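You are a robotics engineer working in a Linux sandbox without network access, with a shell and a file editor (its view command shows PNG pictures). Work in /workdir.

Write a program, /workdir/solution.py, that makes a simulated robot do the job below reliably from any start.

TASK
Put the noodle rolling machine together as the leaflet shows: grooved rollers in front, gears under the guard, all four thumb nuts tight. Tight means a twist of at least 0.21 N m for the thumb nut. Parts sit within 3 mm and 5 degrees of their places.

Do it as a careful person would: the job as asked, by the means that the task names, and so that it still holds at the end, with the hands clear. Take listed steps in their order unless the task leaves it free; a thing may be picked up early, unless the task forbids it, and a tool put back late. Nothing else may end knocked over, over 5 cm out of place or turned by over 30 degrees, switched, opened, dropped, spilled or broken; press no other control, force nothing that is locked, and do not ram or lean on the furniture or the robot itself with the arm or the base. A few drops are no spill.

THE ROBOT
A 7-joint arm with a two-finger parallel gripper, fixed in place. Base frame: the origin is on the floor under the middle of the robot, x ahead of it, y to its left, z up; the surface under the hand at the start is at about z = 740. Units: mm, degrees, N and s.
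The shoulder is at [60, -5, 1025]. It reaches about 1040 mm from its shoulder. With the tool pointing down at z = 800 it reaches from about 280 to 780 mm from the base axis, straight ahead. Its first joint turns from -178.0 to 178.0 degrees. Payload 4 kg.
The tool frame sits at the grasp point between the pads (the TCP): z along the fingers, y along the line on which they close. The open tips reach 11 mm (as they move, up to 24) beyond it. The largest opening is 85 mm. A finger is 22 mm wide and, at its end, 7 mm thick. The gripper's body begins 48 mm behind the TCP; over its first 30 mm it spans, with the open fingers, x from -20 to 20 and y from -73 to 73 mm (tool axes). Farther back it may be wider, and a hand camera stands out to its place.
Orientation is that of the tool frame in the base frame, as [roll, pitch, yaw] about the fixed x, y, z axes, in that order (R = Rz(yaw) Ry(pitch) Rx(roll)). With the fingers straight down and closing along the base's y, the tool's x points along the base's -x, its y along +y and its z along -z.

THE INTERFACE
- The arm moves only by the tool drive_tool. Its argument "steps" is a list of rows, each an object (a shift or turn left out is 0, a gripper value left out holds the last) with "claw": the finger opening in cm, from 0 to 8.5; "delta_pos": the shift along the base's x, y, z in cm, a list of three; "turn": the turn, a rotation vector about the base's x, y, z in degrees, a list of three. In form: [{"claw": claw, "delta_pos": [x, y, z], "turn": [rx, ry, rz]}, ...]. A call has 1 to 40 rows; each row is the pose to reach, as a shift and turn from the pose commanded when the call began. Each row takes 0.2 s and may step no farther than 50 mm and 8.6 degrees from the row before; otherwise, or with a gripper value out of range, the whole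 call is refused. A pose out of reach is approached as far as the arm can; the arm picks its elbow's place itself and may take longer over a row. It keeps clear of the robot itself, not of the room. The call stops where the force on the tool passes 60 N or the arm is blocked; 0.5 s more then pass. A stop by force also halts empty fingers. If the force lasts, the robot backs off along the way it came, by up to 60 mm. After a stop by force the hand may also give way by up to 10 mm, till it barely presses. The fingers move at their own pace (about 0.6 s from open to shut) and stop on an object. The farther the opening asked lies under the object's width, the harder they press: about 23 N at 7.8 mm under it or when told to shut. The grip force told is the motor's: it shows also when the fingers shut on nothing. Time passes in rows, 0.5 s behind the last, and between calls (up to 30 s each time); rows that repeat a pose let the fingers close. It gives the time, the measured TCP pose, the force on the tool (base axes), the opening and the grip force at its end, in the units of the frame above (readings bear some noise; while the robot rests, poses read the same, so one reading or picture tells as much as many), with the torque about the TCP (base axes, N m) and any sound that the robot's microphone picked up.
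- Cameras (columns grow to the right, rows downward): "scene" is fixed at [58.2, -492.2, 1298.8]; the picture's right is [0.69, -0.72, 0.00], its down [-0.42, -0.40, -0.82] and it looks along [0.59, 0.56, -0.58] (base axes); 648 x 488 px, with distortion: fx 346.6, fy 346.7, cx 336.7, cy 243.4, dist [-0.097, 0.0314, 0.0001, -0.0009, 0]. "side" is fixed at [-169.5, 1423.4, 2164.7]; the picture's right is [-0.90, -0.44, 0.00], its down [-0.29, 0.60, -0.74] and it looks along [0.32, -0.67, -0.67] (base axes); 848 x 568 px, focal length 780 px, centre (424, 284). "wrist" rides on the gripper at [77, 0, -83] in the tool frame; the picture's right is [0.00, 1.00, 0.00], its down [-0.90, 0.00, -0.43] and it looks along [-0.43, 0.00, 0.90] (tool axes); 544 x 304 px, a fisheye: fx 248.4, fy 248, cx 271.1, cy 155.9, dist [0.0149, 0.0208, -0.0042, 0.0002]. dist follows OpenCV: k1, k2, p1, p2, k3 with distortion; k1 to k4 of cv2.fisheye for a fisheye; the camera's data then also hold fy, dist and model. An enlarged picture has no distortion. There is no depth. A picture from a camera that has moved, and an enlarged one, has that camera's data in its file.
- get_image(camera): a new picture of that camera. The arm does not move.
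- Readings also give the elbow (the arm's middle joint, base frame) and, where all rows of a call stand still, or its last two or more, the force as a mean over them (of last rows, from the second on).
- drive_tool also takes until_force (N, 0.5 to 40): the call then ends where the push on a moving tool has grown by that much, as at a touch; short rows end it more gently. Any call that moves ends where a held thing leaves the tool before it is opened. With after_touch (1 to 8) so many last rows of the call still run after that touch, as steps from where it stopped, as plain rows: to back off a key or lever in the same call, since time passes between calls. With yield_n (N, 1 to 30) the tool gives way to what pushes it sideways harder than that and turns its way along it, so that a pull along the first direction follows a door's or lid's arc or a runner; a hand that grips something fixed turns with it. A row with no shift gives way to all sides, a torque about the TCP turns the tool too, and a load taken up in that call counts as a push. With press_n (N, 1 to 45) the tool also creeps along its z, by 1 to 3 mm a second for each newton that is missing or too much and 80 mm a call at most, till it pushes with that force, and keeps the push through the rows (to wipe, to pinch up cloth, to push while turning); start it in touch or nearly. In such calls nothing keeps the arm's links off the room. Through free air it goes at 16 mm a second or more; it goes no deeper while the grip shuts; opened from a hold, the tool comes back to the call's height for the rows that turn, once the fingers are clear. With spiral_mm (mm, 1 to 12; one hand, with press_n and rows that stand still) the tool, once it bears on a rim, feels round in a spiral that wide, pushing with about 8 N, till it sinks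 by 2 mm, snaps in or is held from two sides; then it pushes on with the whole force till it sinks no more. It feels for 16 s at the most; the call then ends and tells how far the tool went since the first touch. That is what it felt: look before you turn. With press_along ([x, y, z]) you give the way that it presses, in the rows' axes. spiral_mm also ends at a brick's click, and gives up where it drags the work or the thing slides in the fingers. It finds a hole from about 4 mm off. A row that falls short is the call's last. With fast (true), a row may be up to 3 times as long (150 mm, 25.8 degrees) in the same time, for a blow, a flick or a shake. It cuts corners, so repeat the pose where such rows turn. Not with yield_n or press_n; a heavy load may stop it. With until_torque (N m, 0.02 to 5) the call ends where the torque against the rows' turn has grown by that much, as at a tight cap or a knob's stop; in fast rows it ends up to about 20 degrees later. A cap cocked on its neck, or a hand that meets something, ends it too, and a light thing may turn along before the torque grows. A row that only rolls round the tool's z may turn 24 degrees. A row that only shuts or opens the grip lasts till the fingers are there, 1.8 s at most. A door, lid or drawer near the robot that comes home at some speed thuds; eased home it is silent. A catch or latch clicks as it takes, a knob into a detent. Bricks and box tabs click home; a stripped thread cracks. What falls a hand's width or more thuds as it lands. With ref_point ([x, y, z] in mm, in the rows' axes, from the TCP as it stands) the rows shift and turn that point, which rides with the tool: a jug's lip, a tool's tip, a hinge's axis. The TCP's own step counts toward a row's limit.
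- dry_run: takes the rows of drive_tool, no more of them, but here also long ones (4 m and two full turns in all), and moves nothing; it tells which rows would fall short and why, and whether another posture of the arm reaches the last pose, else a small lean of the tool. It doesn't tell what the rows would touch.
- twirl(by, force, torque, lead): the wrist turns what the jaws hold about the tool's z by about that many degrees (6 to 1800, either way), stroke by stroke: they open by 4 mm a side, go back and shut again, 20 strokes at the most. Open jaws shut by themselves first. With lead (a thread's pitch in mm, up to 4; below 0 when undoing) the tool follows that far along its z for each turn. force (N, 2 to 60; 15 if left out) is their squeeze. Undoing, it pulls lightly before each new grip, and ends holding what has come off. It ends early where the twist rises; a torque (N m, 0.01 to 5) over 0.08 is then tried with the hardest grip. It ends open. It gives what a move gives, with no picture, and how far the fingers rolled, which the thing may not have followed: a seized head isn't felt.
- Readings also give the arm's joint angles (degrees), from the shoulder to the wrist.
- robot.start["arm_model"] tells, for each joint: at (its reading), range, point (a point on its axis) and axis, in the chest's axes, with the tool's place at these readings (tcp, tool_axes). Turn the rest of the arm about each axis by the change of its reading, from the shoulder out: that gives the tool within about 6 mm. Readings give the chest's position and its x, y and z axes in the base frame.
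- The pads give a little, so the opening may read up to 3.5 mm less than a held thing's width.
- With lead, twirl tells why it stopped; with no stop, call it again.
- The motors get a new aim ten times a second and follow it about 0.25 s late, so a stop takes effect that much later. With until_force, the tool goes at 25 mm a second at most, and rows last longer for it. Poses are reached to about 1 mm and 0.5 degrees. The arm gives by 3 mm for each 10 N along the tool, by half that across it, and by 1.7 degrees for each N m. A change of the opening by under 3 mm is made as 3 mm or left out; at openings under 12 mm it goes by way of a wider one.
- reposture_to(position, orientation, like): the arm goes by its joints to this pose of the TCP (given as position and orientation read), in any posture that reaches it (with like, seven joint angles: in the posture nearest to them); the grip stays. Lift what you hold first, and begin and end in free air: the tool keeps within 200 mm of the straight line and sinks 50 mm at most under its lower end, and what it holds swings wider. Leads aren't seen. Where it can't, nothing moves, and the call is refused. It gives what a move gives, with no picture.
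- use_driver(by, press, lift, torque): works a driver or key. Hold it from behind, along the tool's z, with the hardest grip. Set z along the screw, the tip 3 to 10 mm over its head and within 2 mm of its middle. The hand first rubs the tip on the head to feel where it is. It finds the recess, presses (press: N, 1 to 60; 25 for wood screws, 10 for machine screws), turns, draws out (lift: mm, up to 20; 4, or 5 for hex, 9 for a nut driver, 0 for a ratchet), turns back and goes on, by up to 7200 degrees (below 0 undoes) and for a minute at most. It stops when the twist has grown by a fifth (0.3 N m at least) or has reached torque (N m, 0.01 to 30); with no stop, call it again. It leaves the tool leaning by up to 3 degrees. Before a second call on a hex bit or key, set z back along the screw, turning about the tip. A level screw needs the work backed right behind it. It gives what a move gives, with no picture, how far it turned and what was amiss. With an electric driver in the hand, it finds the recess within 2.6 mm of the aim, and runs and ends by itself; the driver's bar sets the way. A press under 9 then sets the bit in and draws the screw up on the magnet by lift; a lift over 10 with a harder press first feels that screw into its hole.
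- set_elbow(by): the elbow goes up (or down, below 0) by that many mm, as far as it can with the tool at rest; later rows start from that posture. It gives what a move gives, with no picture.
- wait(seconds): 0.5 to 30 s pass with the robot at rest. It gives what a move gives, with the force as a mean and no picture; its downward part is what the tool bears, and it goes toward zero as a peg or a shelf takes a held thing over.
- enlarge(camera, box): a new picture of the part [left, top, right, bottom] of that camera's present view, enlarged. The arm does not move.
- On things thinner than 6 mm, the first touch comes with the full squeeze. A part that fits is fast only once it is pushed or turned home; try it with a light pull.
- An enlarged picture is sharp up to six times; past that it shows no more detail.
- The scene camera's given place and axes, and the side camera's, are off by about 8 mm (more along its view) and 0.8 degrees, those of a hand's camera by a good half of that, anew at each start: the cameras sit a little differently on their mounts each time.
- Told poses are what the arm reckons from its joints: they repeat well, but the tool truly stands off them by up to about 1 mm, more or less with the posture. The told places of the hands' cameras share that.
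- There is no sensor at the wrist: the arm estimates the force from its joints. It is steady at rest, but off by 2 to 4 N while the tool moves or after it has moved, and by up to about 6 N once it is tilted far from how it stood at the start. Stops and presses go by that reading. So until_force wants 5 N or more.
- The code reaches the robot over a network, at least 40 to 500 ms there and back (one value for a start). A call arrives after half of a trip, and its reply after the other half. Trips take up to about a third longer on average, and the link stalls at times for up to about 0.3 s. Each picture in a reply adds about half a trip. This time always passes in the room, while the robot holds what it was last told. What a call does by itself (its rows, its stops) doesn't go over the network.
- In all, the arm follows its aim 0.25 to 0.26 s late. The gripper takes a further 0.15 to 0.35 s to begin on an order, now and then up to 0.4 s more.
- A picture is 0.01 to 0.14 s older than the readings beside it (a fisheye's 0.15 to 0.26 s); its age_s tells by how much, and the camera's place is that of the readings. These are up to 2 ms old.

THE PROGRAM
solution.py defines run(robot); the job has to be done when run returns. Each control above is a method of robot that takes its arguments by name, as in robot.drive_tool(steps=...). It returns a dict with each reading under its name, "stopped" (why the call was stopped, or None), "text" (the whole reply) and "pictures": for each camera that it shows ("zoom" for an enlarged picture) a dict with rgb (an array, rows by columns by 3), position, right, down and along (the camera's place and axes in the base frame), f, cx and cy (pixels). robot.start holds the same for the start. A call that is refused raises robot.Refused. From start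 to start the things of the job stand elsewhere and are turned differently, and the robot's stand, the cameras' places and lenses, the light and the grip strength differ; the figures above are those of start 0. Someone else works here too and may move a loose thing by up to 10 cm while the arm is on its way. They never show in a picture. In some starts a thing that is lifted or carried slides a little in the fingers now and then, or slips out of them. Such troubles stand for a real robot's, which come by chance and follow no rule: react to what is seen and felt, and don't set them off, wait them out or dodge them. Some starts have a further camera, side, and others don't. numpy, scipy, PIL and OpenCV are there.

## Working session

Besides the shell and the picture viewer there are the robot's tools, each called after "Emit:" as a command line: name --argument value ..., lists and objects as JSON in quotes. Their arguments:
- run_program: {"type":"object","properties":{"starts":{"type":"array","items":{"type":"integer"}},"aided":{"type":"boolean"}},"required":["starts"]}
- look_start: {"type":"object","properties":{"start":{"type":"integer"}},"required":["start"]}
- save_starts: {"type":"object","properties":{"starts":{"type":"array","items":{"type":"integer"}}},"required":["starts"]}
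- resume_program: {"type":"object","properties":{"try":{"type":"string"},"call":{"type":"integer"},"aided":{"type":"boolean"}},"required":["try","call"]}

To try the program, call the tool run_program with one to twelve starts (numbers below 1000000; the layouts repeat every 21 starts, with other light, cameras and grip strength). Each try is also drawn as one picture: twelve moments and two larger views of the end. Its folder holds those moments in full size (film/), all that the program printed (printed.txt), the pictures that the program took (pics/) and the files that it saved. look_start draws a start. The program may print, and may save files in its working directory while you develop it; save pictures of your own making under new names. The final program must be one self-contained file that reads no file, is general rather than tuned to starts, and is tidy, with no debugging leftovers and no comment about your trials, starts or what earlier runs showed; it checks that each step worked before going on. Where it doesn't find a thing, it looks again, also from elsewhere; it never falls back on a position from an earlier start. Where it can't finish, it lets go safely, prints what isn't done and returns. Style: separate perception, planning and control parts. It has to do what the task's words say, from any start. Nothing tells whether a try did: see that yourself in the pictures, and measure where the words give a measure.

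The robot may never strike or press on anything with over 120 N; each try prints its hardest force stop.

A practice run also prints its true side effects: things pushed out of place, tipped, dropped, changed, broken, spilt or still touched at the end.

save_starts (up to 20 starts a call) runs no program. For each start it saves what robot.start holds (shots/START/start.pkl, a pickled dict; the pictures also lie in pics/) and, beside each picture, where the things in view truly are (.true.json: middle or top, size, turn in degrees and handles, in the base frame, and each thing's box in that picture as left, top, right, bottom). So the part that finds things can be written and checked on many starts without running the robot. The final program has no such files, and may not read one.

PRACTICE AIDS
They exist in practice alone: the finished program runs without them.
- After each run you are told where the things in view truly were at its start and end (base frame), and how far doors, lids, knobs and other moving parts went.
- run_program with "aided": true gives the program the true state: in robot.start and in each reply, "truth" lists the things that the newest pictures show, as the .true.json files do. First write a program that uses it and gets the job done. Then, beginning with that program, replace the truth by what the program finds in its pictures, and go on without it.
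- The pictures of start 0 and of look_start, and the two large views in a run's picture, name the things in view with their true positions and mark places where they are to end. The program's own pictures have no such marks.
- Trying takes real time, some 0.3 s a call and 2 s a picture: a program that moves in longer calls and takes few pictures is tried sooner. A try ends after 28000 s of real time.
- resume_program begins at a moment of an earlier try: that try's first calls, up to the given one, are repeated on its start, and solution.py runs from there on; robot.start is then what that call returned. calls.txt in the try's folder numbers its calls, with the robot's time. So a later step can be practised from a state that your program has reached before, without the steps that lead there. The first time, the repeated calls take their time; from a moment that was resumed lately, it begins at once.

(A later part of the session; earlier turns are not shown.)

```bash
cd /workdir; cat src/c_vision.py; cat dev/x_run.py dev/b.sh dev/t_ax.py dev/ed.py
```

```text
# ======================================================================================
# Perception: pictures, fitting shapes to them, and finding things
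# ======================================================================================

BENCH_COLOUR = np.array([186.0, 158.0, 112.0])


def rise(value, low, high):
    return np.clip((value - low) / (high - low), 0.0, 1.0)


def nearest_pixel(image, pixels, *layer):
    columns = np.clip(np.rint(pixels[..., 0]), 0, image.shape[1] - 1).astype(int)
    rows = np.clip(np.rint(pixels[..., 1]), 0, image.shape[0] - 1).astype(int)
    return image[(rows, columns) + layer]


class View:
    """A picture without distortion, its camera's pose, and the shapes that stand before the lens."""

    def __init__(self, rgb, focal, centre, pose, screens=(), gain=1.0):
        self.rgb, self.focal, self.centre, self.pose = rgb, focal, np.array(centre, float), pose
        self.screens, self.gain = list(screens), gain
        self.size = np.array(rgb.shape[1::-1])
        self.tone = cv2.GaussianBlur(np.sqrt(255.0 * rgb.astype(np.float32)), (0, 0), 0.8)
        self.cache = {}

    @property
    def eye(self):
        return self.pose[:3, 3]

    def project(self, points):
        local = apply(inverse(self.pose), points)
        return local[..., :2] / np.maximum(local[..., 2:], 1.0) * self.focal + self.centre

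    def contains(self, pixels, border=3):
        return ((pixels >= border) & (pixels < self.size - border)).all(-1)

    def grain(self, point):
        """The size of a pixel at a point."""
        return max(apply(inverse(self.pose), point)[2], 20.0) / self.focal

    def shrunk(self, factor):
        if factor <= 1:
            return self
        if factor not in self.cache:
            rgb = cv2.resize(self.rgb, None, fx=1 / factor, fy=1 / factor, interpolation=cv2.INTER_AREA)
            self.cache[factor] = View(rgb, self.focal / factor, (self.centre + 0.5) / factor - 0.5, self.pose)
        small = self.cache[factor]
        small.pose, small.screens, small.gain = self.pose, self.screens, self.gain
        return small

    def shows(self, points, others=()):
        """Which points are in the picture and not behind the hand or one of the other things."""
        seen = self.contains(self.project(points))
        for shape, pose in self.screens + list(others):
            if not seen.any():
                break
            local, eye = apply(inverse(pose), points[seen]), apply(inverse(pose), self.eye)
            to_middle = shape.middle - eye
            if to_middle @ to_middle - (unit(local - eye) @ to_middle).max() ** 2 < (shape.radius + 2) ** 2:
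                seen[seen] = ~shape.hides(eye, local, 0.8)
        return seen

    def vacant(self, others, colour=None):
        """1 for the pixels that neither the hand nor a known thing takes up; with a colour, only solids of it count."""
        mask = np.ones(self.rgb.shape[:2], np.uint8)
        for shape, pose in self.screens + list(others):
            for solid in shape.solids:
                corners = apply(pose, solid.wire(1000 if isinstance(solid, Box) else solid.radius / 2))
                counts = colour is None or (solid.colour or shape.colour) in (colour, None)
                if counts and apply(inverse(self.pose), corners)[:, 2].min() > 2:
                    cv2.fillConvexPoly(mask, cv2.convexHull(np.rint(self.project(corners)).astype(np.int32)), 0)
        mask[[0, -1]] = mask[:, [0, -1]] = 0
        return mask

    def paint(self, name):
        """How well each pixel matches a named colour, from 0 to 1."""
        if "red" not in self.cache:
            red, green, blue = cv2.split(cv2.GaussianBlur(self.rgb, (0, 0), 0.7).astype(np.float32)
                                         * np.float32(self.gain) + 6)
            warm, yellow = np.log(red / green), np.log(green / blue)
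            light = (red + green + blue) / (BENCH_COLOUR.sum() + 18)
            tint, redness = yellow + 0.5 * np.abs(warm), warm - 0.6 * yellow
            plain, glare = rise(tint, 0.37, 0.31), rise(self.rgb[..., 1].astype(np.float32), 205, 235) * rise(warm, 0.12, 0.05)
            self.cache.update(
                red=rise(redness, 0.10, 0.25), green=rise(warm, -0.05, -0.2),
                brass=rise(yellow + 0.3 * glare, 0.42, 0.58) * rise(redness, 0.1, 0.0) * rise(warm, -0.15, -0.05),
                pale=plain * rise(light, 0.45, 0.65), grey=rise(tint, 0.30, 0.20) * rise(light, 0.5, 0.7),
                dark=np.maximum(plain * rise(light, 0.95, 0.7), rise(light, 0.42, 0.3) * rise(np.abs(warm), 0.5, 0.35)),
                wood=rise(np.hypot(warm - 0.15, 0.7 * (yellow - 0.34)), 0.1, 0.06) * rise(light, 0.3, 0.4))
            self.cache["polished"] = np.maximum(self.cache["grey"], 0.5 * self.cache["wood"])  # it may mirror the bench
        return self.cache[name]

    def contours(self):
        """How strong an edge runs through or next to each pixel, for eight directions of its normal."""
        if "contours" not in self.cache:
            dx, dy = (cv2.Sobel(self.tone, cv2.CV_32F, *order, scale=0.25) for order in ((1, 0), (0, 1)))
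            layers = []
            for angle in np.arange(8) * np.pi / 8:
                across = np.linalg.norm(dx * np.cos(angle) + dy * np.sin(angle), axis=2)
                along = np.linalg.norm(dy * np.cos(angle) - dx * np.sin(angle), axis=2)
                strength = np.maximum(across - along, 0).astype(np.float32) ** 2
                layers.append(cv2.blur(cv2.dilate(strength / (strength + 100), np.ones((3, 3))), (3, 3)))
            self.cache["contours"] = np.stack(layers, 2)
        return self.cache["contours"]


class Tracing:
    """The edges of a posed shape in one view: where they should lie, and the contrast across them."""

    def __init__(self, shape, pose, view, others, reach):
        points, tangents, self.silhouette, _ = shape.outline(apply(inverse(pose), view.eye))
        points, tangents = apply(pose, points), tangents @ pose[:3, :3].T
        seen = view.shows(points, others)
        self.view, self.points, self.silhouette = view, points[seen], self.silhouette[seen]
        self.pixels = view.project(self.points)
        along = unit(view.project(self.points + 0.1 * tangents[seen]) - self.pixels)
        self.normals = along[:, ::-1] * [-1, 1]
        self.weights = np.where(self.silhouette, 1.0, 0.4)
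        self.offsets = np.arange(-reach, reach + 0.1, 0.5)
        self.contrast = np.zeros((0, len(self.offsets)))
        if seen.any():
            steps = np.arange(-reach - 0.5, reach + 0.6, 0.5)[None, :, None] * self.normals[:, None]
            lines = [(self.pixels[:, None] + steps + side * along[:, None]).astype(np.float32) for side in (-1.5, 0, 1.5)]
            profile = sum(cv2.remap(view.tone, line, None, cv2.INTER_CUBIC, borderMode=cv2.BORDER_REPLICATE)
                          for line in lines) / 3
            self.contrast = np.linalg.norm(profile[:, 2:] - profile[:, :-2], axis=2)

    def slopes(self, pivot):
        """How far each edge moves across itself for each of the six motions of a pivot frame."""
        motions = [pivot @ twist(0.01 * row) @ inverse(pivot) for row in np.eye(6)]
        return np.column_stack([((self.view.project(apply(m, self.points)) - self.pixels) * self.normals).sum(1)
                                for m in motions]) / 0.01

    def matches(self):
        """The offset and the trust of the picture's edge that goes with each sample."""
        before, peak, after = self.contrast[:, :-2], self.contrast[:, 1:-1], self.contrast[:, 2:]
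        offsets, reach = self.offsets[1:-1], self.offsets[-1]
        merit = np.sqrt(peak) * ((peak >= before) & (peak > after) & (peak > 2.5))
        best = np.arange(len(peak)), (merit * np.exp(-1.1 * (offsets / reach) ** 2)).argmax(1)
        fine = offsets + 0.25 * (before - after) / np.minimum(before - 2 * peak + after, -1e-6)
        return np.where(merit[best] > 0, fine[best], 0.0), np.minimum(merit[best] ** 2 / 10, 1.0)


def rough_fit(shape, pose, views, pivot, spread, others=()):
    """Searches the whole spread of poses for the one that lays the most edges on edges."""
    random = np.random.default_rng(0)
    for _ in range(2):
        sway = 2.2 * (np.max(spread[:3]) + 0.7 * np.radians(np.max(spread[3:])) * shape.radius)
        middle = apply(pose, shape.middle)
        small = [view.shrunk(int(np.clip(sway / view.grain(middle) / 22 + 0.7, 1, 4))) for view in views]
        reach = int(np.clip(max(sway / view.grain(middle) for view in small), 6, 40))
        tracings = [Tracing(shape, pose, view, others, reach) for view in small]
        thin = slice(None, None, 1 + sum(len(t.points) for t in tracings) // 500)
        slopes = np.vstack([t.slopes(pivot) for t in tracings])[thin]
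        if len(slopes) < 10:
            return pose
        power = np.vstack([t.contrast for t in tracings])[thin].astype(np.float32) ** 2
        power = power / (power + 50) * np.concatenate([t.weights for t in tracings])[thin, None]
        best = np.zeros((1, 6))
        for level in range(4):
            width = max(1, int(reach / 2 ** (level + 1)))
            eased = cv2.blur(cv2.dilate(power, np.ones((1, width | 1))), ((width + 1) | 1, 1))
            tried = np.vstack([best, best[random.integers(len(best), size=1200)]
                               + random.normal(size=(1200, 6)) * spread * 0.45 ** level])
            columns = np.clip(np.rint(2 * (tried @ slopes.T + reach)), 0, 4 * reach).astype(int)
            merit = eased[np.arange(len(slopes)), columns].mean(1) - 0.004 * ((tried / spread) ** 2).sum(1)
            best = tried[np.argsort(-merit)[:10]]
        pose = pivot @ twist(best[0]) @ inverse(pivot) @ pose
        spread = 0.3 * spread
    return pose


def weigh(tracing, reach):
    offsets, trust = tracing.matches()
    weights = trust * tracing.weights / (1 + (4 * offsets / reach) ** 2)
    return offsets, weights * min(1.0, 150 / max(len(offsets), 1)) / 0.5 ** 2


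def fine_fit(bodies, views, pivot, spread, others=(), change=np.zeros(6), reaches=(5, 4, 3, 2.5, 2.5)):
    """The motion that best lays the edges of some (shape, pose) pairs, moved as one, on the pictures' edges.

    They move about the pivot frame, by about the spread (three shifts, three turns).
    """
    stiffness = np.array(spread, float) ** -2
    for reach in reaches:
        normal, right = np.diag(stiffness), -change * stiffness
        posed = [(shape, pivot @ twist(change) @ inverse(pivot) @ pose) for shape, pose in bodies]
        for view, (k, body) in itertools.product(views, enumerate(posed)):
            tracing = Tracing(*body, view, list(others) + posed[:k] + posed[k + 1:], reach)
            slopes, (offsets, weights) = tracing.slopes(pivot), weigh(tracing, reach)
            normal, right = normal + (slopes.T * weights) @ slopes, right + slopes.T @ (weights * offsets)
        change = untwist(twist(np.linalg.solve(normal, right)) @ twist(change))
    return pivot @ twist(change) @ inverse(pivot)


def fit(shape, pose, views, pivot, spread, others=()):
    """The pose, within about the spread of a guess, that best explains the pictures' edges."""
    rough = rough_fit(shape, pose, views, pivot, np.array(spread, float), others)
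    change = untwist(inverse(pivot) @ rough @ inverse(pose) @ pivot)
    return fine_fit([(shape, pose)], views, pivot, spread, others, change) @ pose


def skin_in_sight(shape, pose, eye, count):
    """About so many skin points that face the eye and have a colour of their own, and those colours."""
    eye = apply(inverse(pose), eye)
    facing = (unit(eye - shape.skin[:, :3]) * shape.skin[:, 3:]).sum(1)
    chance = np.random.default_rng(0).random(len(facing))
    rows = np.flatnonzero((facing > chance) & (shape.colours != "steel"))
    rows = rows[::1 + len(rows) // (2 * count)]
    rows = rows[~shape.hides(eye, shape.skin[rows, :3] + 0.5 * shape.skin[rows, 3:], 0.0)]
    return apply(pose, shape.skin[rows, :3]), shape.colours[rows]


def edge_support(shape, pose, view, others):
    """For each sample of the silhouette, how well an edge of the picture lies on it."""
    tracing = Tracing(shape, pose, view, others, 3)
    offsets, trust = tracing.matches()
    return (np.minimum(2 * trust, 1) * rise(np.abs(offsets), 1.8, 0.8))[tracing.silhouette]


def agreement(shape, pose, views, others=()):
    """How well a posed shape explains the pictures, from 0 to 1, by its edges and by its colours."""
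    edges, colours = [], []
    for view in views:
        view = view.shrunk(int(np.clip(0.45 / view.grain(apply(pose, shape.middle)), 1, 4)))
        edges += list(edge_support(shape, pose, view, others))
        points, names = skin_in_sight(shape, pose, view.eye, 150)
        seen = view.shows(points, others)
        colours += [nearest_pixel(view.paint("polished" if name == "grey" else name), pixel)
                    for name, pixel in zip(names[seen], view.project(points[seen]))]
    if len(edges) < 15 or len(colours) < 5:
        return 0.0
    return float(np.mean(edges) * min(1.0, np.mean(colours) / 0.7))


def coarse(shape, view, point):
    """The view, made as coarse as a search for the shape allows."""
    return view.shrunk(int(np.clip(max(shape.radius / 45, 0.8) / view.grain(point) + 0.5, 1, 5)))


@functools.lru_cache(maxsize=None)
def aspect(shape, colour, eye):
    """A few skin points of a colour, and a few silhouette points with their tangents, as an eye sees them."""
    skin, names = skin_in_sight(shape, np.eye(4), np.array(eye), 40)
    points, tangents, silhouette, _ = shape.outline(np.array(eye))
    rows = np.flatnonzero(silhouette)[::1 + silhouette.sum() // 80]
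    return skin[names == colour], points[rows], tangents[rows]


def sweep(shape, colour, rests, view, spots, vacant):
    """Tries each resting pose at each spot on the bench; gives (merit, pose) for the likeliest ones."""
    paint, contours = view.paint(colour) * vacant, view.contours() * vacant[..., None]
    to_camera, found = inverse(view.pose), []
    cells = np.unique(np.floor(spots[:, :2] / 80), axis=0, return_inverse=True)[1].ravel()

    def lookup(points, steps):
        x, y, z = (points[:, k].astype(np.float32) + steps[:, k, None] for k in range(3))
        scale = view.focal / np.maximum(z, 1)
        columns, rows = (np.clip(u * scale + (middle + 0.5), 0, size - 1).astype(np.int32)
                         for u, middle, size in zip((x, y), view.centre.tolist(), view.size.tolist()))
        return rows, columns

    for cell in range(cells.max() + 1):
        places = spots[cells == cell]
        anchor = places.mean(0)
        steps = ((places - anchor) @ to_camera[:3, :3].T).astype(np.float32)
        for rest in rests:
            local = to_camera @ moved(rest, anchor)
            skin, points, tangents = aspect(shape, colour, tuple(np.round(-local[:3, 3] @ local[:3, :3] / 50) * 50))
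            pixels = lookup(apply(local, skin), steps)
            inside = paint[pixels].sum(1) / np.maximum(vacant[pixels].sum(1), 0.6 * len(skin) + 1)
            likely = np.flatnonzero(inside > 0.55)
            if len(likely):
                points, tangents = apply(local, points), tangents @ local[:3, :3].T
                along = tangents[:, :2] - points[:, :2] * tangents[:, 2:] / points[:, 2:]
                layers = np.rint(np.arctan2(along[:, 0], -along[:, 1]) / (np.pi / 8)).astype(int) % 8
                pixels = lookup(points, steps[likely])
                edges = contours[pixels + (layers,)].sum(1) / np.maximum(vacant[pixels].sum(1), 0.75 * len(points))
                merit = 0.5 * inside[likely] + edges
                found.append((merit.max(), moved(rest, places[likely[merit.argmax()]])))
    return sorted(found, key=lambda item: -item[0])
def run(robot):
    robot=Counted(robot); job=None
    try:
        if RESUME: job=load_state(robot,RESUME); JOB.append(job)
        else:
            job=Job(robot); JOB.append(job); job.measure_base(); job.survey()
        for seat in job.seats:
            if seat.part is None:
                save_state(job); job.fill(seat)
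        save_state(job); note('ALL DONE')
    except Exception as e:
        note(traceback.format_exc()[-900:]); print('END',seat.name if job and job.scene and job.scene.parts else '',repr(e)[:150])
    job.finish()
    final_truth(robot,job)
#!/bin/bash
# b.sh [runfile] [state]
cd /workdir; echo "RESUME=$([ -n "$2" ] && echo "'/workdir/runs/$2'" || echo None)" > dev/x_cfg.py; python dev/build.py dev/x_dev.py dev/x_cfg.py dev/${1:-x_run.py}
from scenes import *
import re
def true_machine(M):
    yaw=round(bearing(M[:3,0])/45)*45; R=turn(Z,yaw); c=apply(inverse(R),place_of(M)); c[:2]=np.round(c[:2]/50)*50; c[2]=754
    return R@shift(*c)
for R in sorted(glob.glob('/workdir/runs/0[2-9]*')):
    if not os.path.exists(R+'/track.txt') or not glob.glob(R+'/s/*.pkl'): continue
    M=from_state(glob.glob(R+'/s/*.pkl')[0])[0].machine; T=true_machine(M); off=apply(inverse(T),place_of(M))
    first,last={}, {}
    for l in open(R+'/track.txt'):
        m=re.match(r'(\d+) (.*?) \[(.*?)\]',l); d=np.array(m[3].split(),float)+off
        if abs(d[2])<1.6: last[m[2]]=d; first.setdefault(m[2],d)
    if 'hand wheel' in last: print(R[14:].ljust(12),'bias',off.round(1),'|',' '.join('%s %4.1f>%4.1f'%(''.join(w[0] for w in k.split()),first[k][1],last[k][1]) for k in last if 'roller' in k),'|',' '.join('%s %.1f'%(k.split()[1],np.linalg.norm(last[k])) for k in last if 'roller' not in k))
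def sub(f,a,b,n=1):
    f='/workdir/'+f; s=open(f).read(); assert a in s,(f,a); open(f,'w').write(s.replace(a,b,n))
def between(f,a,b,new):
    f='/workdir/'+f; s=open(f).read(); i=s.index(a); j=s.index(b,i) if b else len(s); open(f,'w').write(s[:i]+new+s[j:])
```

```bash
cd /workdir; cat src/d_finding.py src/g_arm.py
```

```text
def camera_pose(picture):
    pose = frame(picture["position"], picture["right"], picture["down"], picture["along"])
    pose[:3, :3] = Rotation.from_matrix(pose[:3, :3]).as_matrix()
    return pose


def fixed_view(picture):
    """The view of one of the cameras in the room."""
    matrix = np.array([[picture["f"], 0, picture["cx"]], [0, picture["f"], picture["cy"]], [0, 0, 1]])
    rgb = cv2.undistort(picture["rgb"], matrix, np.array(picture.get("dist", np.zeros(5)), float))
    return View(rgb, picture["f"], (picture["cx"], picture["cy"]), camera_pose(picture))


def grid(pose, x, y, step):
    """Points of a level grid in a frame, at the height of that frame."""
    flat = np.mgrid[x[0]:x[1]:step, y[0]:y[1]:step].reshape(2, -1).T
    return apply(pose, np.column_stack([flat, np.zeros(len(flat))]))


def find_base(view):
    """The machine's frame as a far view shows it, or None."""
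    spots = grid(shift(z=BENCH_HEIGHT), (-300, 1000), (-900, 900), 7)
    pixels = view.project(spots + PLATE * Z)
    red = cv2.erode(view.paint("red"), np.ones((9, 9)))
    spots = spots[(nearest_pixel(red, pixels) > 0.5) & view.shows(spots)]
    if not len(spots):
        return None
    rests, small = [turn(Z, yaw) @ shift(z=PLATE) for yaw in range(-90, 90, 5)], coarse(BASE, view, spots.mean(0))
    found = sweep(BASE, "red", rests, small, spots, small.vacant(()))
    if found:
        pose = fit(BASE, found[0][1], [view], found[0][1], (6, 6, 6, 0.7, 0.7, 3))
        if agreement(BASE, pose, [view]) > 0.55:
            return pose
    return None


def bench_gain(views, machine):
    """The gain for each colour that gives the bench round the base its standard colour."""
    spots = grid(machine @ shift(z=-PLATE), (-200, 150), (-260, 260), 6)
    colours = [nearest_pixel(view.rgb, view.project(spots[view.shows(spots, [(BASE, machine)])])) for view in views]
    return BENCH_COLOUR / np.median(np.vstack(colours), axis=0)


def calibrate(views, machine, spread):
    """The machine's frame and the correction of the hand camera's pose that make views of the base agree."""
    sightings = []
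    for view in views:
        seen = fit(BASE, machine, [view], machine, (spread, spread, spread, 0.6, 0.6, 1.0))
        seen = fine_fit([(BASE, seen)], [view], seen, (3, 3, 3, 0.6, 0.6, 0.6)) @ seen
        if agreement(BASE, seen, [view]) > 0.5:
            tracing = Tracing(BASE, seen, view, (), 2.5)
            slopes, weights = tracing.slopes(seen), weigh(tracing, 2.5)[1]
            doubt = np.linalg.inv((slopes.T * weights) @ slopes) + np.diag([0.15, 0.15, 0.15, 0.05, 0.05, 0.05]) ** 2
            sightings.append((view.pose, seen, np.linalg.cholesky(np.linalg.inv(doubt)).T))

    def mismatch(change):
        pose, correction = machine @ twist(change[:6]), twist(change[6:])
        errors = [root @ untwist(inverse(seen) @ camera @ inverse(correction) @ inverse(camera) @ pose)
                  for camera, seen, root in sightings]
        return np.concatenate(errors + [change[6:] / [8, 8, 8, 1, 1, 1], pose[:2, 2] / 0.002,
                                        [(pose[2, 3] - BENCH_HEIGHT - PLATE) / 1.0]])

    if len(sightings) < 4:
        return None
    solution = least_squares(mismatch, np.zeros(12), loss="soft_l1", f_scale=1.5)
    print('calib', len(sightings), len(views), np.round(solution.x, 2), 'rms', np.sqrt(np.mean(solution.fun ** 2)).round(2))  # DEV
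    return machine @ twist(solution.x[:6]), twist(solution.x[6:])


def bench_limits(views, machine):
    """The ranges of x and y, in the machine's frame, that the bench top spans."""
    xs, ys = np.arange(-400, 600, 5), np.arange(-900, 900, 5)
    spots = grid(machine @ shift(z=-PLATE), (-400, 600), (-900, 900), 5)
    wood = sum(nearest_pixel(view.paint("wood"), view.project(spots)) * view.contains(view.project(spots)) for view in views)
    wood = cv2.morphologyEx((wood.reshape(len(xs), -1) > 0.7).astype(np.uint8), cv2.MORPH_OPEN, np.ones((3, 3)))
    _, labels, stats, _ = cv2.connectedComponentsWithStats(wood)
    top = labels == 1 + stats[1:, cv2.CC_STAT_AREA].argmax()
    return xs[top.sum(1) > 25][[0, -1]], ys[top.sum(0) > 20][[0, -1]]


def find_leaflet(views, machine):
    """The pose of the leaflet's board, which leans behind the base."""
    lean = turn(Y, 29)
    rim = np.vstack([np.linspace((0, -1, 0), (0, 1, 0), 24)] + [np.linspace((0, s, 0), (0, s, 1), 12) for s in SIGNS])
    inner, outer = (apply(lean, rim * [0, 210 - inset, 100] + [0, 0, inset]) for inset in (5, -5))
    spots = grid(machine @ shift(z=-PLATE), (120, 280), (-120, 120), 3)
    best = (-np.inf, None)
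    for yaw in range(-8, 9):
        rest, merit = frame((0, 0, 0), *(machine @ turn(Z, yaw))[:3, :3].T), 0
        for view, (points, colour) in itertools.product(views, ((inner, "pale"), (outer, "wood"))):
            pixels = view.project(spots[:, None] + apply(rest, points))
            merit = merit + ((nearest_pixel(view.paint(colour), pixels) - 0.5) * view.contains(pixels)).sum(1)
        best = max(best, (merit.max(), moved(rest, spots[merit.argmax()])), key=lambda item: item[0])
    return fit(LEAFLET, best[1] @ lean, views, best[1], (4, 4, 0.7, 0.1, 1, 1))


def level_frame(pose):
    """The upright frame at a pose's origin that is turned as the pose is."""
    return shift(*place_of(pose)) @ turn(Z, bearing(pose[:3, 0]))


def sightings(kind, pose, views, others):
    """The three views at most that show most of a thing."""
    shares = [view.shows(skin_in_sight(kind.shape, pose, view.eye, 40)[0], others).mean() for view in views]
    return [views[k] for k in np.argsort(shares)[::-1][:3] if shares[k] > max(0.3, 0.6 * max(shares))]


def likeness(kind, pose, views, others):
    """The agreement of a thing with the views, with extra weight on what tells it from its like."""
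    merit = agreement(kind.shape, pose, views, others)
    if kind.telltale is not None:
        support = np.concatenate([edge_support(kind.telltale, pose, view, others) for view in views])
        merit *= 0.6 + 0.4 * (rise(support.mean(), 0.1, 0.65) if len(support) > 10 else 0.7)
    return merit


def refit(thing, views, others):
    """Refines the pose of a resting thing, and gives its likeness."""
    thing.pose = fit(thing.kind.shape, thing.pose, views, level_frame(thing.pose), thing.play, others)
    return likeness(thing.kind, thing.pose, views, others)


def fit_in_hand(kind, pose, view, tool):
    """The refined pose of a held part, and its agreement; a part that has slid is searched for below, and then aside."""
    shape, down = kind.shape, unit(-Z @ tool[:3, :3] * [1, 0, 1])
    best = fit(shape, pose, [view], tool, (1.5, 0.5, 1.0, 0.5, 0.5 if kind is NUT else 1.5, 0.5))
    merit = agreement(shape, best, [view]) + 0.08
    below = [(sunk * down, tilt) for tilt in both_ways(10) for sunk in (0, 8, 16, 24)]
    aside = [(sunk * down + far * np.cross(Y, down), tilt) for tilt in both_ways(12, 28)
             for far in both_ways(*np.arange(12, shape.radius + 6, 12)) for sunk in (0, 10, 20)]
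    for slides in (below, aside):
        for slide, tilt in slides if merit < (0.85 if slides is below else 0.73) else []:
            if merit < 0.9:
                guess = tool @ shift(*slide) @ turn(Y, tilt) @ inverse(tool) @ pose
                wide = fit(shape, guess, [view], tool, (4, 0.5, 4, 0.7, 5, 0.7))
                best, merit = max((best, merit), (wide, agreement(shape, wide, [view])), key=lambda item: item[1])
    return best, merit


def telling_yaws(shape, rest, step):
    """Turns about the vertical, a step apart, that show a resting shape in all its looks."""
    if looks_alike(shape, rest, turn(Z, 45) @ rest):
        return [0]
    return spaced(0, 180 if looks_alike(shape, rest, turn(Z, 180) @ rest) else 360, step)


def guesses(kind, rests, views, area, others, beneath):
    """Rough poses of a kind, with their merits, in an area (a level frame and its ranges of x and y)."""
    shape, found = kind.shape, []
    for view in views:
        view = coarse(shape, view, place_of(area[0]))
        grain, vacant = view.grain(place_of(area[0])), view.vacant(others) * view.vacant(beneath, kind.colour)
        spots = grid(*area, 2 * grain)
        mask = cv2.morphologyEx((view.paint(kind.colour) > 0.5) * vacant, cv2.MORPH_OPEN, np.ones((3, 3)))
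        reach = 2 * int((75 if kind is RACK else 0.15 * shape.radius + 4) / grain) + 1
        pixels = view.project(spots + Z * apply(rests[0], shape.middle)[2] * 1.5)
        spots = spots[(nearest_pixel(cv2.dilate(mask, np.ones((reach, reach))), pixels) > 0) & view.contains(pixels)]
        step = np.degrees((7 if beneath else 4.5) * grain / shape.radius)
        turned = [turn(Z, yaw) @ rest for rest in rests for yaw in telling_yaws(shape, rest, step)]
        if len(spots):
            found += sweep(shape, kind.colour, turned, view, spots, vacant)
    return found


def search(kind, rests, views, areas, count, others, beneath=()):
    """Things of a kind that the views show in some areas, the likeliest first.

    They lie beside the other things, or perched on those that are beneath.
    """
    shape, tried, found = kind.shape, [], []
    rough = [guess for area in areas for guess in guesses(kind, rests, views, area, others, beneath)]
    others = [*others, *beneath]

    def refine(pose):
        thing, seen_in = Thing(kind, pose, perched=bool(beneath), merit=0.0), sightings(kind, pose, views, others)
        if seen_in:
            thing.merit = refit(thing, seen_in, others)
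            explained = np.mean([shape.outline(apply(inverse(thing.pose), view.eye))[2].sum() for view in seen_in])
            found.append((thing.merit * explained ** 0.3, thing))
        return thing.merit

    for merit, pose in sorted(rough, key=lambda item: -item[0]):
        if merit < 0.75 or len(tried) >= 2 * count + (25 if beneath else 5):
            break
        if all(abs(old[2, 3] - pose[2, 3]) > 4 or
               shape.distance(apply(inverse(old) @ pose, shape.sketch)).max() > 0.1 * shape.radius + 2 for old in tried):
            tried.append(pose)
            if refine(pose) < 0.65 and len(tried) <= count + 1:  # it may have caught the edge of a neighbour
                for side in range(0, 360, 90):
                    refine(moved(pose, 6 * heading(bearing(pose[:3, 0]) + side)))
    return [thing for _, thing in sorted(found, key=lambda item: -item[0])]


class Scene:
    """What is known of the bench: the machine, the fixtures and the parts."""

    def __init__(self, machine):
        self.machine, self.parts, self.holders = machine, [], []
        self.last_seen, self.unreviewed, self.misses = {}, [], []
        self.limits = np.array([[-300, 340], [-650, 650]])
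        self.leaflet, self.unseen = None, [((140, 400), (-350, 300), (0, 290)), ((-300, 400), (-700, 700), (0, 100))]

    @property
    def bench(self):
        return level_frame(self.machine) @ shift(z=-PLATE)

    def bodies(self, *without):
        """Everything that stands on the bench, as (shape, pose) pairs."""
        things = [thing.body for thing in self.parts + self.holders if thing not in without]
        return [(BASE, self.machine)] + [(LEAFLET, self.leaflet)] * (self.leaflet is not None) + things

    def obstacles(self, *without):
        """Everything that the hand must keep clear of, but for the bench top."""
        room = [(WALL, self.bench @ shift(self.limits[0, 1])), ROBOT_STAND]
        return self.bodies(*without) + room + [(block_of_room(*box), self.machine) for box in self.unseen]

    def surroundings(self, *without):
        return self.obstacles(*without) + [(BENCH, self.bench)]

    def inland(self, points):
        """How far points are from the bench's edge."""
        local = apply(inverse(self.bench), points)[..., :2]
        return np.minimum(local - self.limits[:, 0], self.limits[:, 1] - local).min(-1)

    def drop_risk(self, points):
        """How bad it is to lose a part at these points: high up, over the machine, or near the bench's edge."""
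        local = apply(inverse(self.bench), points)
        beside = np.max(np.abs(local[:, :2]) - [75, 95], axis=1)
        return 20 * rise(self.inland(points), 90, 0) + 3 * rise(beside, 30, 0) + local[:, 2] / 60

    def assembly(self, *without):
        return [(BASE, self.machine)] + [part.body for part in self.parts if part.fitted and part not in without]

    def loose(self, kind=None):
        return [part for part in self.parts if not part.fitted and kind in (None, part.kind)]

    def missing(self, kind):
        return kind.count - sum(thing.kind is kind for thing in self.parts + self.holders)

    def chart(self, views):
        """Finds the bench's edges and the leaflet in views from above."""
        self.limits, self.leaflet = np.array(bench_limits(views, self.machine)), find_leaflet(views, self.machine)
        self.unseen = []

    def area_round(self, point, reach):
        """The part of the bench round a point: a level frame and its ranges of x and y."""
        middle = np.clip(apply(inverse(self.bench), point)[:2], self.limits[:, 0] + 60, self.limits[:, 1] - 60)
        return self.bench @ shift(*middle), *np.clip(self.limits - middle[:, None], -reach, reach)

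    def forget(self, part, last_seen):
        self.parts.remove(part)
        self.last_seen[part.kind] = last_seen
        self.unreviewed.append(last_seen)

    def plausible(self, thing):
        """Whether a thing can be where it seems to be: on the bench, in free room, and not twice looked for in vain."""
        behind, aside, _ = apply(inverse(level_frame(self.leaflet)), thing.middle)
        return (self.inland(thing.middle) > 5 and (behind < 15 or abs(aside) > 205)
                and sum(np.linalg.norm((thing.pose - miss)[:3, 2:] * [40, 1]) < 20 for miss in self.misses) < 2
                and all(np.linalg.norm(thing.middle - other.middle) > 15 for other in self.parts if other.kind is thing.kind)
                and (thing.kind in (RACK, STAND) or clearance(*thing.body, self.bodies(), 0.0) > (-4 if thing.merit < 0.8 else -10)))

    def admit(self, found, least):
        """Takes over the things found that match well enough, as long as some are missing; gives the new parts."""
        known = len(self.parts)
        for thing in found:
            if thing.merit > least and self.missing(thing.kind) and self.plausible(thing):
                (self.parts if thing.kind in PARTS else self.holders).append(thing)
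                note('  found', thing.kind.name, thing.middle, thing.kind.rank(thing.pose), thing.perched, 'm%d' % (100 * thing.merit)) if self.last_seen else None  # DEV
        return self.parts[known:]

    def prune(self, views):
        """Forgets the loose parts that the views don't show in their places."""
        for part in self.loose():
            others, points = self.bodies(part), apply(part.pose, part.kind.shape.sketch)
            seen_in = [view for view in views if view.shows(points, others).mean() > 0.7][:3]
            if seen_in and likeness(part.kind, part.pose, seen_in, others) < 0.4 and refit(part, seen_in, others) < 0.45:
                note('  gone', part.kind.name, part.middle)  # DEV
                self.forget(part, part.middle)

    def find_flat(self, views, area, fallen, least):
        """Searches an area of the bench for what is missing, and gives the parts found with at least some merit."""
        found = []
        for kind in PARTS[:7] + [RACK, STAND] * (not self.parts) + PARTS[7:]:
            if self.missing(kind):
                rests = sum(kind.rests, []) if fallen or kind is WHEEL else kind.rests[0]
                found += self.admit(search(kind, rests, views, [area], self.missing(kind), self.bodies()), least)
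        return found

    def search_perched(self, kind, views, areas):
        beside = [(LEAFLET, self.leaflet)] + [part.body for part in self.loose()]
        return search(kind, kind.leaning, views, areas, self.missing(kind), beside,
                      self.assembly() + [holder.body for holder in self.holders])

    def find_perched(self, views, area):
        """Searches just over an area, and on the machine, for missing parts that lean or lie on something."""
        levels = ([(area[0] @ shift(z=height), *area[1:]) for height in (3, 15)]
                  + [(self.machine @ shift(z=height), (-90, 100), (-125, 115)) for height in (45, 70, 90, 110)])
        return [part for kind in PARTS if self.missing(kind) for part in self.admit(self.search_perched(kind, views, levels), 0.62)]

    def reconsider(self, part, views):
        """Puts in a part's stead what close views show of its kind there, flat or perched; that may be nothing."""
        self.parts.remove(part)
        kind, lowest = part.kind, apply(part.pose, part.kind.shape.sketch)[:, 2].min()
        flat, *raised = ((shift(*part.middle[:2], height), (-25, 25), (-25, 25))
                         for height in (self.bench[2, 3], lowest - 8, lowest, lowest + 8))
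        found = search(kind, sum(kind.rests, []), views, [flat], 1, self.bodies()) + self.search_perched(kind, views, raised)
        part.merit = refit(part, views, self.bodies())
        if not self.admit(sorted(found + [part], key=lambda thing: 0.05 * thing.perched - thing.merit), 0.65):
            self.misses += [part.pose] * 2

    def local_correction(self, view, near, hidden_by):
        """The small motion that takes the assembly to where a close view shows it."""
        pivot = shift(*near) @ turn(Z, bearing(self.machine[:3, 0]))
        coarse_view = view.shrunk(int(np.clip(0.25 / view.grain(near) + 0.5, 1, 3)))
        return fine_fit(self.assembly(), [coarse_view], pivot, (0.6, 0.6, 0.3, 0.03, 0.03, 0.12), hidden_by,
                        reaches=(8, 6, 4, 3, 2.5))


def knurl_angle(view, pose):
    """How far a thumb nut is turned, within the angle between two ridges of its knurl."""
    angles = np.radians(bearing(view.eye - place_of(pose)) + np.arange(-51.5, 51.5, 0.5))
    radii = np.linspace(13, 15, 12)[:, None]
    rim = np.stack(np.broadcast_arrays(radii * np.cos(angles), radii * np.sin(angles), NUT_TOP - 0.5), -1)
    shade = cv2.remap(view.tone.mean(2), view.project(rim + place_of(pose)).astype(np.float32), None, cv2.INTER_LINEAR).min(0)
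    shade = shade - np.polyval(np.polyfit(angles, shade, 2), angles)
    return np.degrees(np.angle(shade @ np.exp(1j * KNURL_RIDGES * angles))) / KNURL_RIDGES


# ======================================================================================
# Control: the arm and its cameras
# ======================================================================================

class Setback(Exception):
    """A step didn't go as planned; the job looks again and tries anew."""


class Impasse(Exception):
    """The job can't go on."""


def straight(start, goal, step=10.0):
    """Poses on the straight way between two poses."""
    rotation = untwist(goal @ inverse(start))[3:]
    count = int(max(gap(start, goal)[0], 3 * np.linalg.norm(rotation)) / step) + 2
    return [between_poses(start, goal, part) for part in np.linspace(0, 1, count)]


def between_poses(a, b, part):
    pose = turn(untwist(b @ inverse(a))[3:], part) @ a
    pose[:3, 3] = a[:3, 3] + part * (b[:3, 3] - a[:3, 3])
    return pose


def paced(poses, speed):
    """One pose for each row along a path, starting and ending gently; the speed is in mm a row."""
    steps = [max(distance / speed, angle / min(8.0, speed / 2)) for distance, angle in map(gap, poses, poses[1:])]
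    run = np.r_[0.0, np.cumsum(steps)]
    ramp = max(1.0, speed / 12)
    for count in itertools.count(1):
        shares = np.minimum(1.0, np.minimum(np.arange(1, count + 1), np.arange(count, 0, -1)) / ramp)
        if shares.sum() >= run[-1]:
            break
    places = np.interp(np.cumsum(shares) * run[-1] / shares.sum(), run + 1e-9 * np.arange(len(run)), np.arange(len(run)))
    legs = np.minimum(places.astype(int), len(poses) - 2)
    return [between_poses(poses[leg], poses[leg + 1], place - leg) for leg, place in zip(legs, places)]


class Arm:
    """Moves the tool to poses in the base frame."""

    def __init__(self, robot):
        self.robot, self.reply = robot, robot.start

    @property
    def tool(self):
        pose = shift(*self.reply["position"])
        pose[:3, :3] = Rotation.from_euler("xyz", self.reply["orientation"], degrees=True).as_matrix()
        return pose

    @property
    def opening(self):
        return float(np.clip(self.reply["gripper_width"], 0, 85))

    @property
    def roll(self):
        return self.reply["joint angles"][6]

    @property
    def drift(self):
        """How far the joints are from the posture with the elbow up."""
        return np.abs(self.reply["joint angles"] - Posture(self.tool).joints).max()

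    @property
    def force(self):
        return np.array(self.reply["force"])

    @property
    def lost_hold(self):
        return "left the tool" in (self.reply["stopped"] or "")

    def drive(self, poses, opening=None, **options):
        """Runs one row for each pose; tells whether all were run."""
        before = self.tool
        for first in range(0, len(poses), 40):
            rows = [{"delta_pos": list((place_of(pose) - place_of(before)) / 10),
                     "turn": list(np.round(untwist(pose @ inverse(before))[3:], 4))} for pose in poses[first:first + 40]]
            if opening is not None:
                rows[0]["claw"] = float(np.clip(opening, 0, 85)) / 10
            self.reply = self.robot.drive_tool(steps=rows, **options)
            if self.reply["stopped"]:
                return False
            before = poses[first + len(rows) - 1]
        return True

    def follow(self, path, speed=44.0, **options):
        return self.drive(paced(path, speed) + [path[-1]] * 2, **options) and max(gap(self.tool, path[-1])) < 4

    def line(self, goal, speed=30.0, **options):
        return self.follow(straight(self.tool, goal), speed, **options)

    def slide(self, by, speed, **options):
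        """Shifts the tool without turning it."""
        count, tool = int(np.ceil(np.linalg.norm(by) / speed)), self.tool
        return self.drive([moved(tool, by * min(1.0, row / max(count, 1))) for row in range(1, count + 2)], **options)

    def aim(self, goal, point):
        """Goes to a pose nearby, and corrects until a point that rides with the tool is where that pose puts it."""
        if not self.line(goal, 12.0, until_force=8):
            return
        for _ in range(2):
            if gap(self.tool, goal)[1] > 0.27:
                self.line(goal, 12.0)
        for _ in range(4):
            error = apply(goal, point) - apply(self.tool, point)
            if np.linalg.norm(error) > 0.42:
                self.slide(error, 2.0)

    def feel_in(self, way):
        """Feels round for the hole while pressing lightly along a way."""
        self.drive([self.tool] * 3, press_n=8, spiral_mm=3, press_along=list(way))

    def spin(self, angle, opening, sink=0.0):
        """Sets the fingers, and then turns the upright tool clockwise as it sinks."""
        tool = self.tool
        shares = np.r_[0, spanning(0, 1, 23.5 / max(abs(angle), 1)), 1]
        return self.drive([moved(turn(-Z, share * angle) @ moved(tool, -place_of(tool)), place_of(tool) - share * sink * Z)
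                           for share in shares], opening)

    def set_opening(self, opening):
        self.drive([self.tool] * 3, opening)

    def raise_elbow(self):
        self.reply = self.robot.set_elbow(by=150)

    def reposture(self):
        """Brings the joints into the posture with the elbow up; tells whether they can get there."""
        try:
            self.reply = self.robot.reposture_to(position=self.reply["position"], orientation=self.reply["orientation"],
                                                 like=Posture(self.tool).joints.tolist())
        except self.robot.Refused:
            return False
        return True


class HandCamera:
    """Takes enlarged pictures with the camera on the wrist."""

    def __init__(self, arm):
        self.arm, self.lens = arm, arm.reply["pictures"]["wrist"]
        self.mount, self.gain = inverse(arm.tool) @ camera_pose(self.lens), 1.0

    def pixel(self, direction):
        matrix = np.array([[self.lens["f"], 0, self.lens["cx"]], [0, self.lens["fy"], self.lens["cy"]], [0, 0, 1]])
        flat = np.array([[direction[:2] / max(direction[2], 1e-3)]])
        return cv2.fisheye.distortPoints(flat, matrix, np.array(self.lens["dist"], float))[0, 0]

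    def picture(self, point, radius):
        """A view of what lies within a radius of a point."""
        tool = self.arm.tool
        direction = apply(inverse(tool @ self.mount), point)
        half = max(self.lens["f"] * np.arctan2(radius, np.linalg.norm(direction)), 24)
        size = np.array(self.lens["rgb"].shape[1::-1])
        middle = np.clip(self.pixel(direction), 20, size - 20)
        box = np.r_[np.maximum(middle - half, 0), np.minimum(middle + half, size)]
        zoom = self.arm.robot.enlarge(camera="wrist", box=[int(edge) for edge in box])["pictures"]["zoom"]
        return View(zoom["rgb"], zoom["f"], (zoom["cx"], zoom["cy"]), tool @ self.mount,
                    [(hand_shape(round(self.arm.opening)), tool)], self.gain)
```

```bash
cd /workdir; ls runs | tail -30; for s in 30 25; do echo == $s; ls runs/041_start$s/s | sort -n | tr '\n' ' '; grep -n "drive roller\|hand wheel" runs/041_start$s/track.txt | tail -30; grep -n -A40 "^.*hand wheel <-" runs/041_start$s/log.txt | tail -60 | cut -c1-200; done
```

```text
035_start33
036_start32
037_start20
037_start21
037_start22
037_start24
037_start25
037_start27
037_start28
039_start29
039_start30
039_start31
039_start40
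039_start41
039_start46
039_start49
040_start35
040_start36
040_start37
040_start38
040_start39
040_start42
040_start43
041_start18
041_start20
041_start25
041_start30
041_start36
041_start37
041_start38
== 30
43.pkl 60.pkl 83.pkl 106.pkl 129.pkl 150.pkl 168.pkl 187.pkl 203.pkl 224.pkl 243.pkl 266.pkl 285.pkl 339.pkl 409.pkl 467.pkl 525.pkl 544.pkl 579.pkl 619.pkl 6:165 drive roller [ 0.3 -0.1  1.4] -45.0
8:451 drive roller [ 0.3 -0.2  0.4] -45.0
10:541 drive roller [-1.2 -0.2  1.4] -45.0
23:596 drive roller [-0.4 -3.7  0.4] -45.0
24:596 hand wheel [0.1 6.  1.2] -45.0
25:597 hand wheel [0.1 6.  0.2] -45.0
26:605 hand wheel [-0.6 -1.8  0.2] -45.0
27:615 hand wheel [-0.6 -0.4  0.2] -45.0
28:617 hand wheel [-0.6  1.   0.2] -45.0
258:[579] hand wheel <- hand wheel [474.89 815.46 780.27] seat w 16 30.0 lean 58 skew 0 t 1349.9
259-[583]   see hand wheel 0.81 [ 0.32 -1.07  0.93  0.24 -0.03  0.04]
260-[585]   at grasp [-0.17  0.18  0.12  0.08  0.09  0.21] None
261-[586]   closed 16.0 20.2 [0.02 0.08 0.05 0.08 0.09 0.21] [ 2.9 -1.8 -0.8]
262-[590]   hold 0.93 [-1.29  0.09 -0.39 -0.22  1.12  0.04] width 16.0 F [-1.  -1.2 -1. ]
263-[591]   machine [ 0.27  0.13  0.06 -0.02 -0.   -0.15]
264-[595]   aimed [-0.21 -0.24  0.09 -0.09 -0.    0.01]
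265-[596]     push left -0.7 off [-0.35  0.65 -0.25] F [-3.1 -2.3 -1.9] None
266-[604]   home 16.0 -5.477723900186482 [-0.15 -0.8   0.17  0.16  0.2   0.03] [-1.4 -0.7  0.9]
267-[605]     push left -1.2 off [-0.14  1.22 -0.04] F [-1.5 -0.5  0.2] None
268-[605]     push left -1.2 off [-0.14  1.22 -0.04] F [-1.5 -0.5  0.2] None
269-[608]   inspect 0.71 [ 1.63 -0.12  0.12 -0.    0.01 -0.  ]
270-[614]   home 16.0 1.6256320310231902 [ 0.4  -0.12 -0.69  0.06 -0.2   0.03] [0.1 0.1 0.3]
271-[615]     push left 0.2 off [-0.1   0.16 -0.79] F [ 0.7 -0.3  0.2] None
272-[616]     push left 0.2 off [-0.1   0.16 -0.79] F [0.6 0.1 0.1] None
273-[619]   inspect 0.77 [-0.67  0.05  0.04  0.   -0.04  0.14]
274-[619] ALL DONE
275-[624] TRUTH n=17 bias [-0.5 -0.1  0.4] [('drive roller', [0.1, -3.5, -0.1])]
== 25
40.pkl 60.pkl 81.pkl 102.pkl 124.pkl 144.pkl 165.pkl 184.pkl 204.pkl 222.pkl 255.pkl 274.pkl 296.pkl 356.pkl 416.pkl 469.pkl 523.pkl 560.pkl 602.pkl 631.pkl 4:162 drive roller [-0.1 -1.2  0.4] -45.0
5:163 drive roller [ 0.7 -0.5  0.4] -45.0
7:462 drive roller [ 0.7 -0.5 -0.6] -45.0
10:558 drive roller [-0.8 -0.5  0.4] -45.0
13:559 drive roller [-0.1 -1.2  0.4] -45.0
22:618 drive roller [ 0.6 -3.3  0.4] -45.0
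23:618 hand wheel [0.8 5.6 1.4] -45.0
24:619 drive roller [ 0.6 -3.3 -0.6] -45.0
25:619 hand wheel [ 0.8  5.6 -0.6] -45.0
26:628 hand wheel [ 0.8 -0.  -0.6] -45.0
275:[602] hand wheel <- hand wheel [595.12 336.68 780.86] seat w 16 30.0 lean 2 skew 0 t 1683.2
276-[605]   see hand wheel 0.83 [-0.56  0.8  -0.34  4.52  0.04  0.01]
277-[607]   at grasp [ 0.23  0.72  0.19 -0.   -0.13  0.25] None
278-[608]   closed 16.0 33.9 [ 0.34  0.82 -0.01 -0.   -0.13  0.25] [-1.4 -0.3 -1.5]
279-[611]   hold 0.85 [-2.38 -0.16 -0.96  0.12  2.81 -0.11] width 16.0 F [-2.1  0.3 -0.6]
280-[612]   machine [ 0.21 -1.06  0.1  -0.01 -0.   -0.07]
281-[617]   aimed [ 0.13 -0.18 -0.27 -0.34 -0.22 -0.12]
282-[618]     push left 0.3 off [ 0.3  -0.35 -0.35] F [-0.4  0.1 -3.5] None
283-[627]   home 16.0 -5.461586961811989 [ 0.23  0.46  0.2   0.    0.2  -0.03] [-0.8 -0.9 -0.4]
284-[628]     push left -0.2 off [0.29 0.16 0.3 ] F [-1.9  0.  -0.8] None
285-[628]     push left -0.2 off [0.29 0.16 0.3 ] F [-1.9  0.  -0.8] None
286-[631]   inspect 0.75 [ 0.   -1.62 -0.3   0.01 -0.   -0.01]
287-[631] ALL DONE
288-[636] TRUTH n=16 bias [ 0.2 -0.3 -0.7] [('drive roller', [0.4, -3.1, 0.0])]
```

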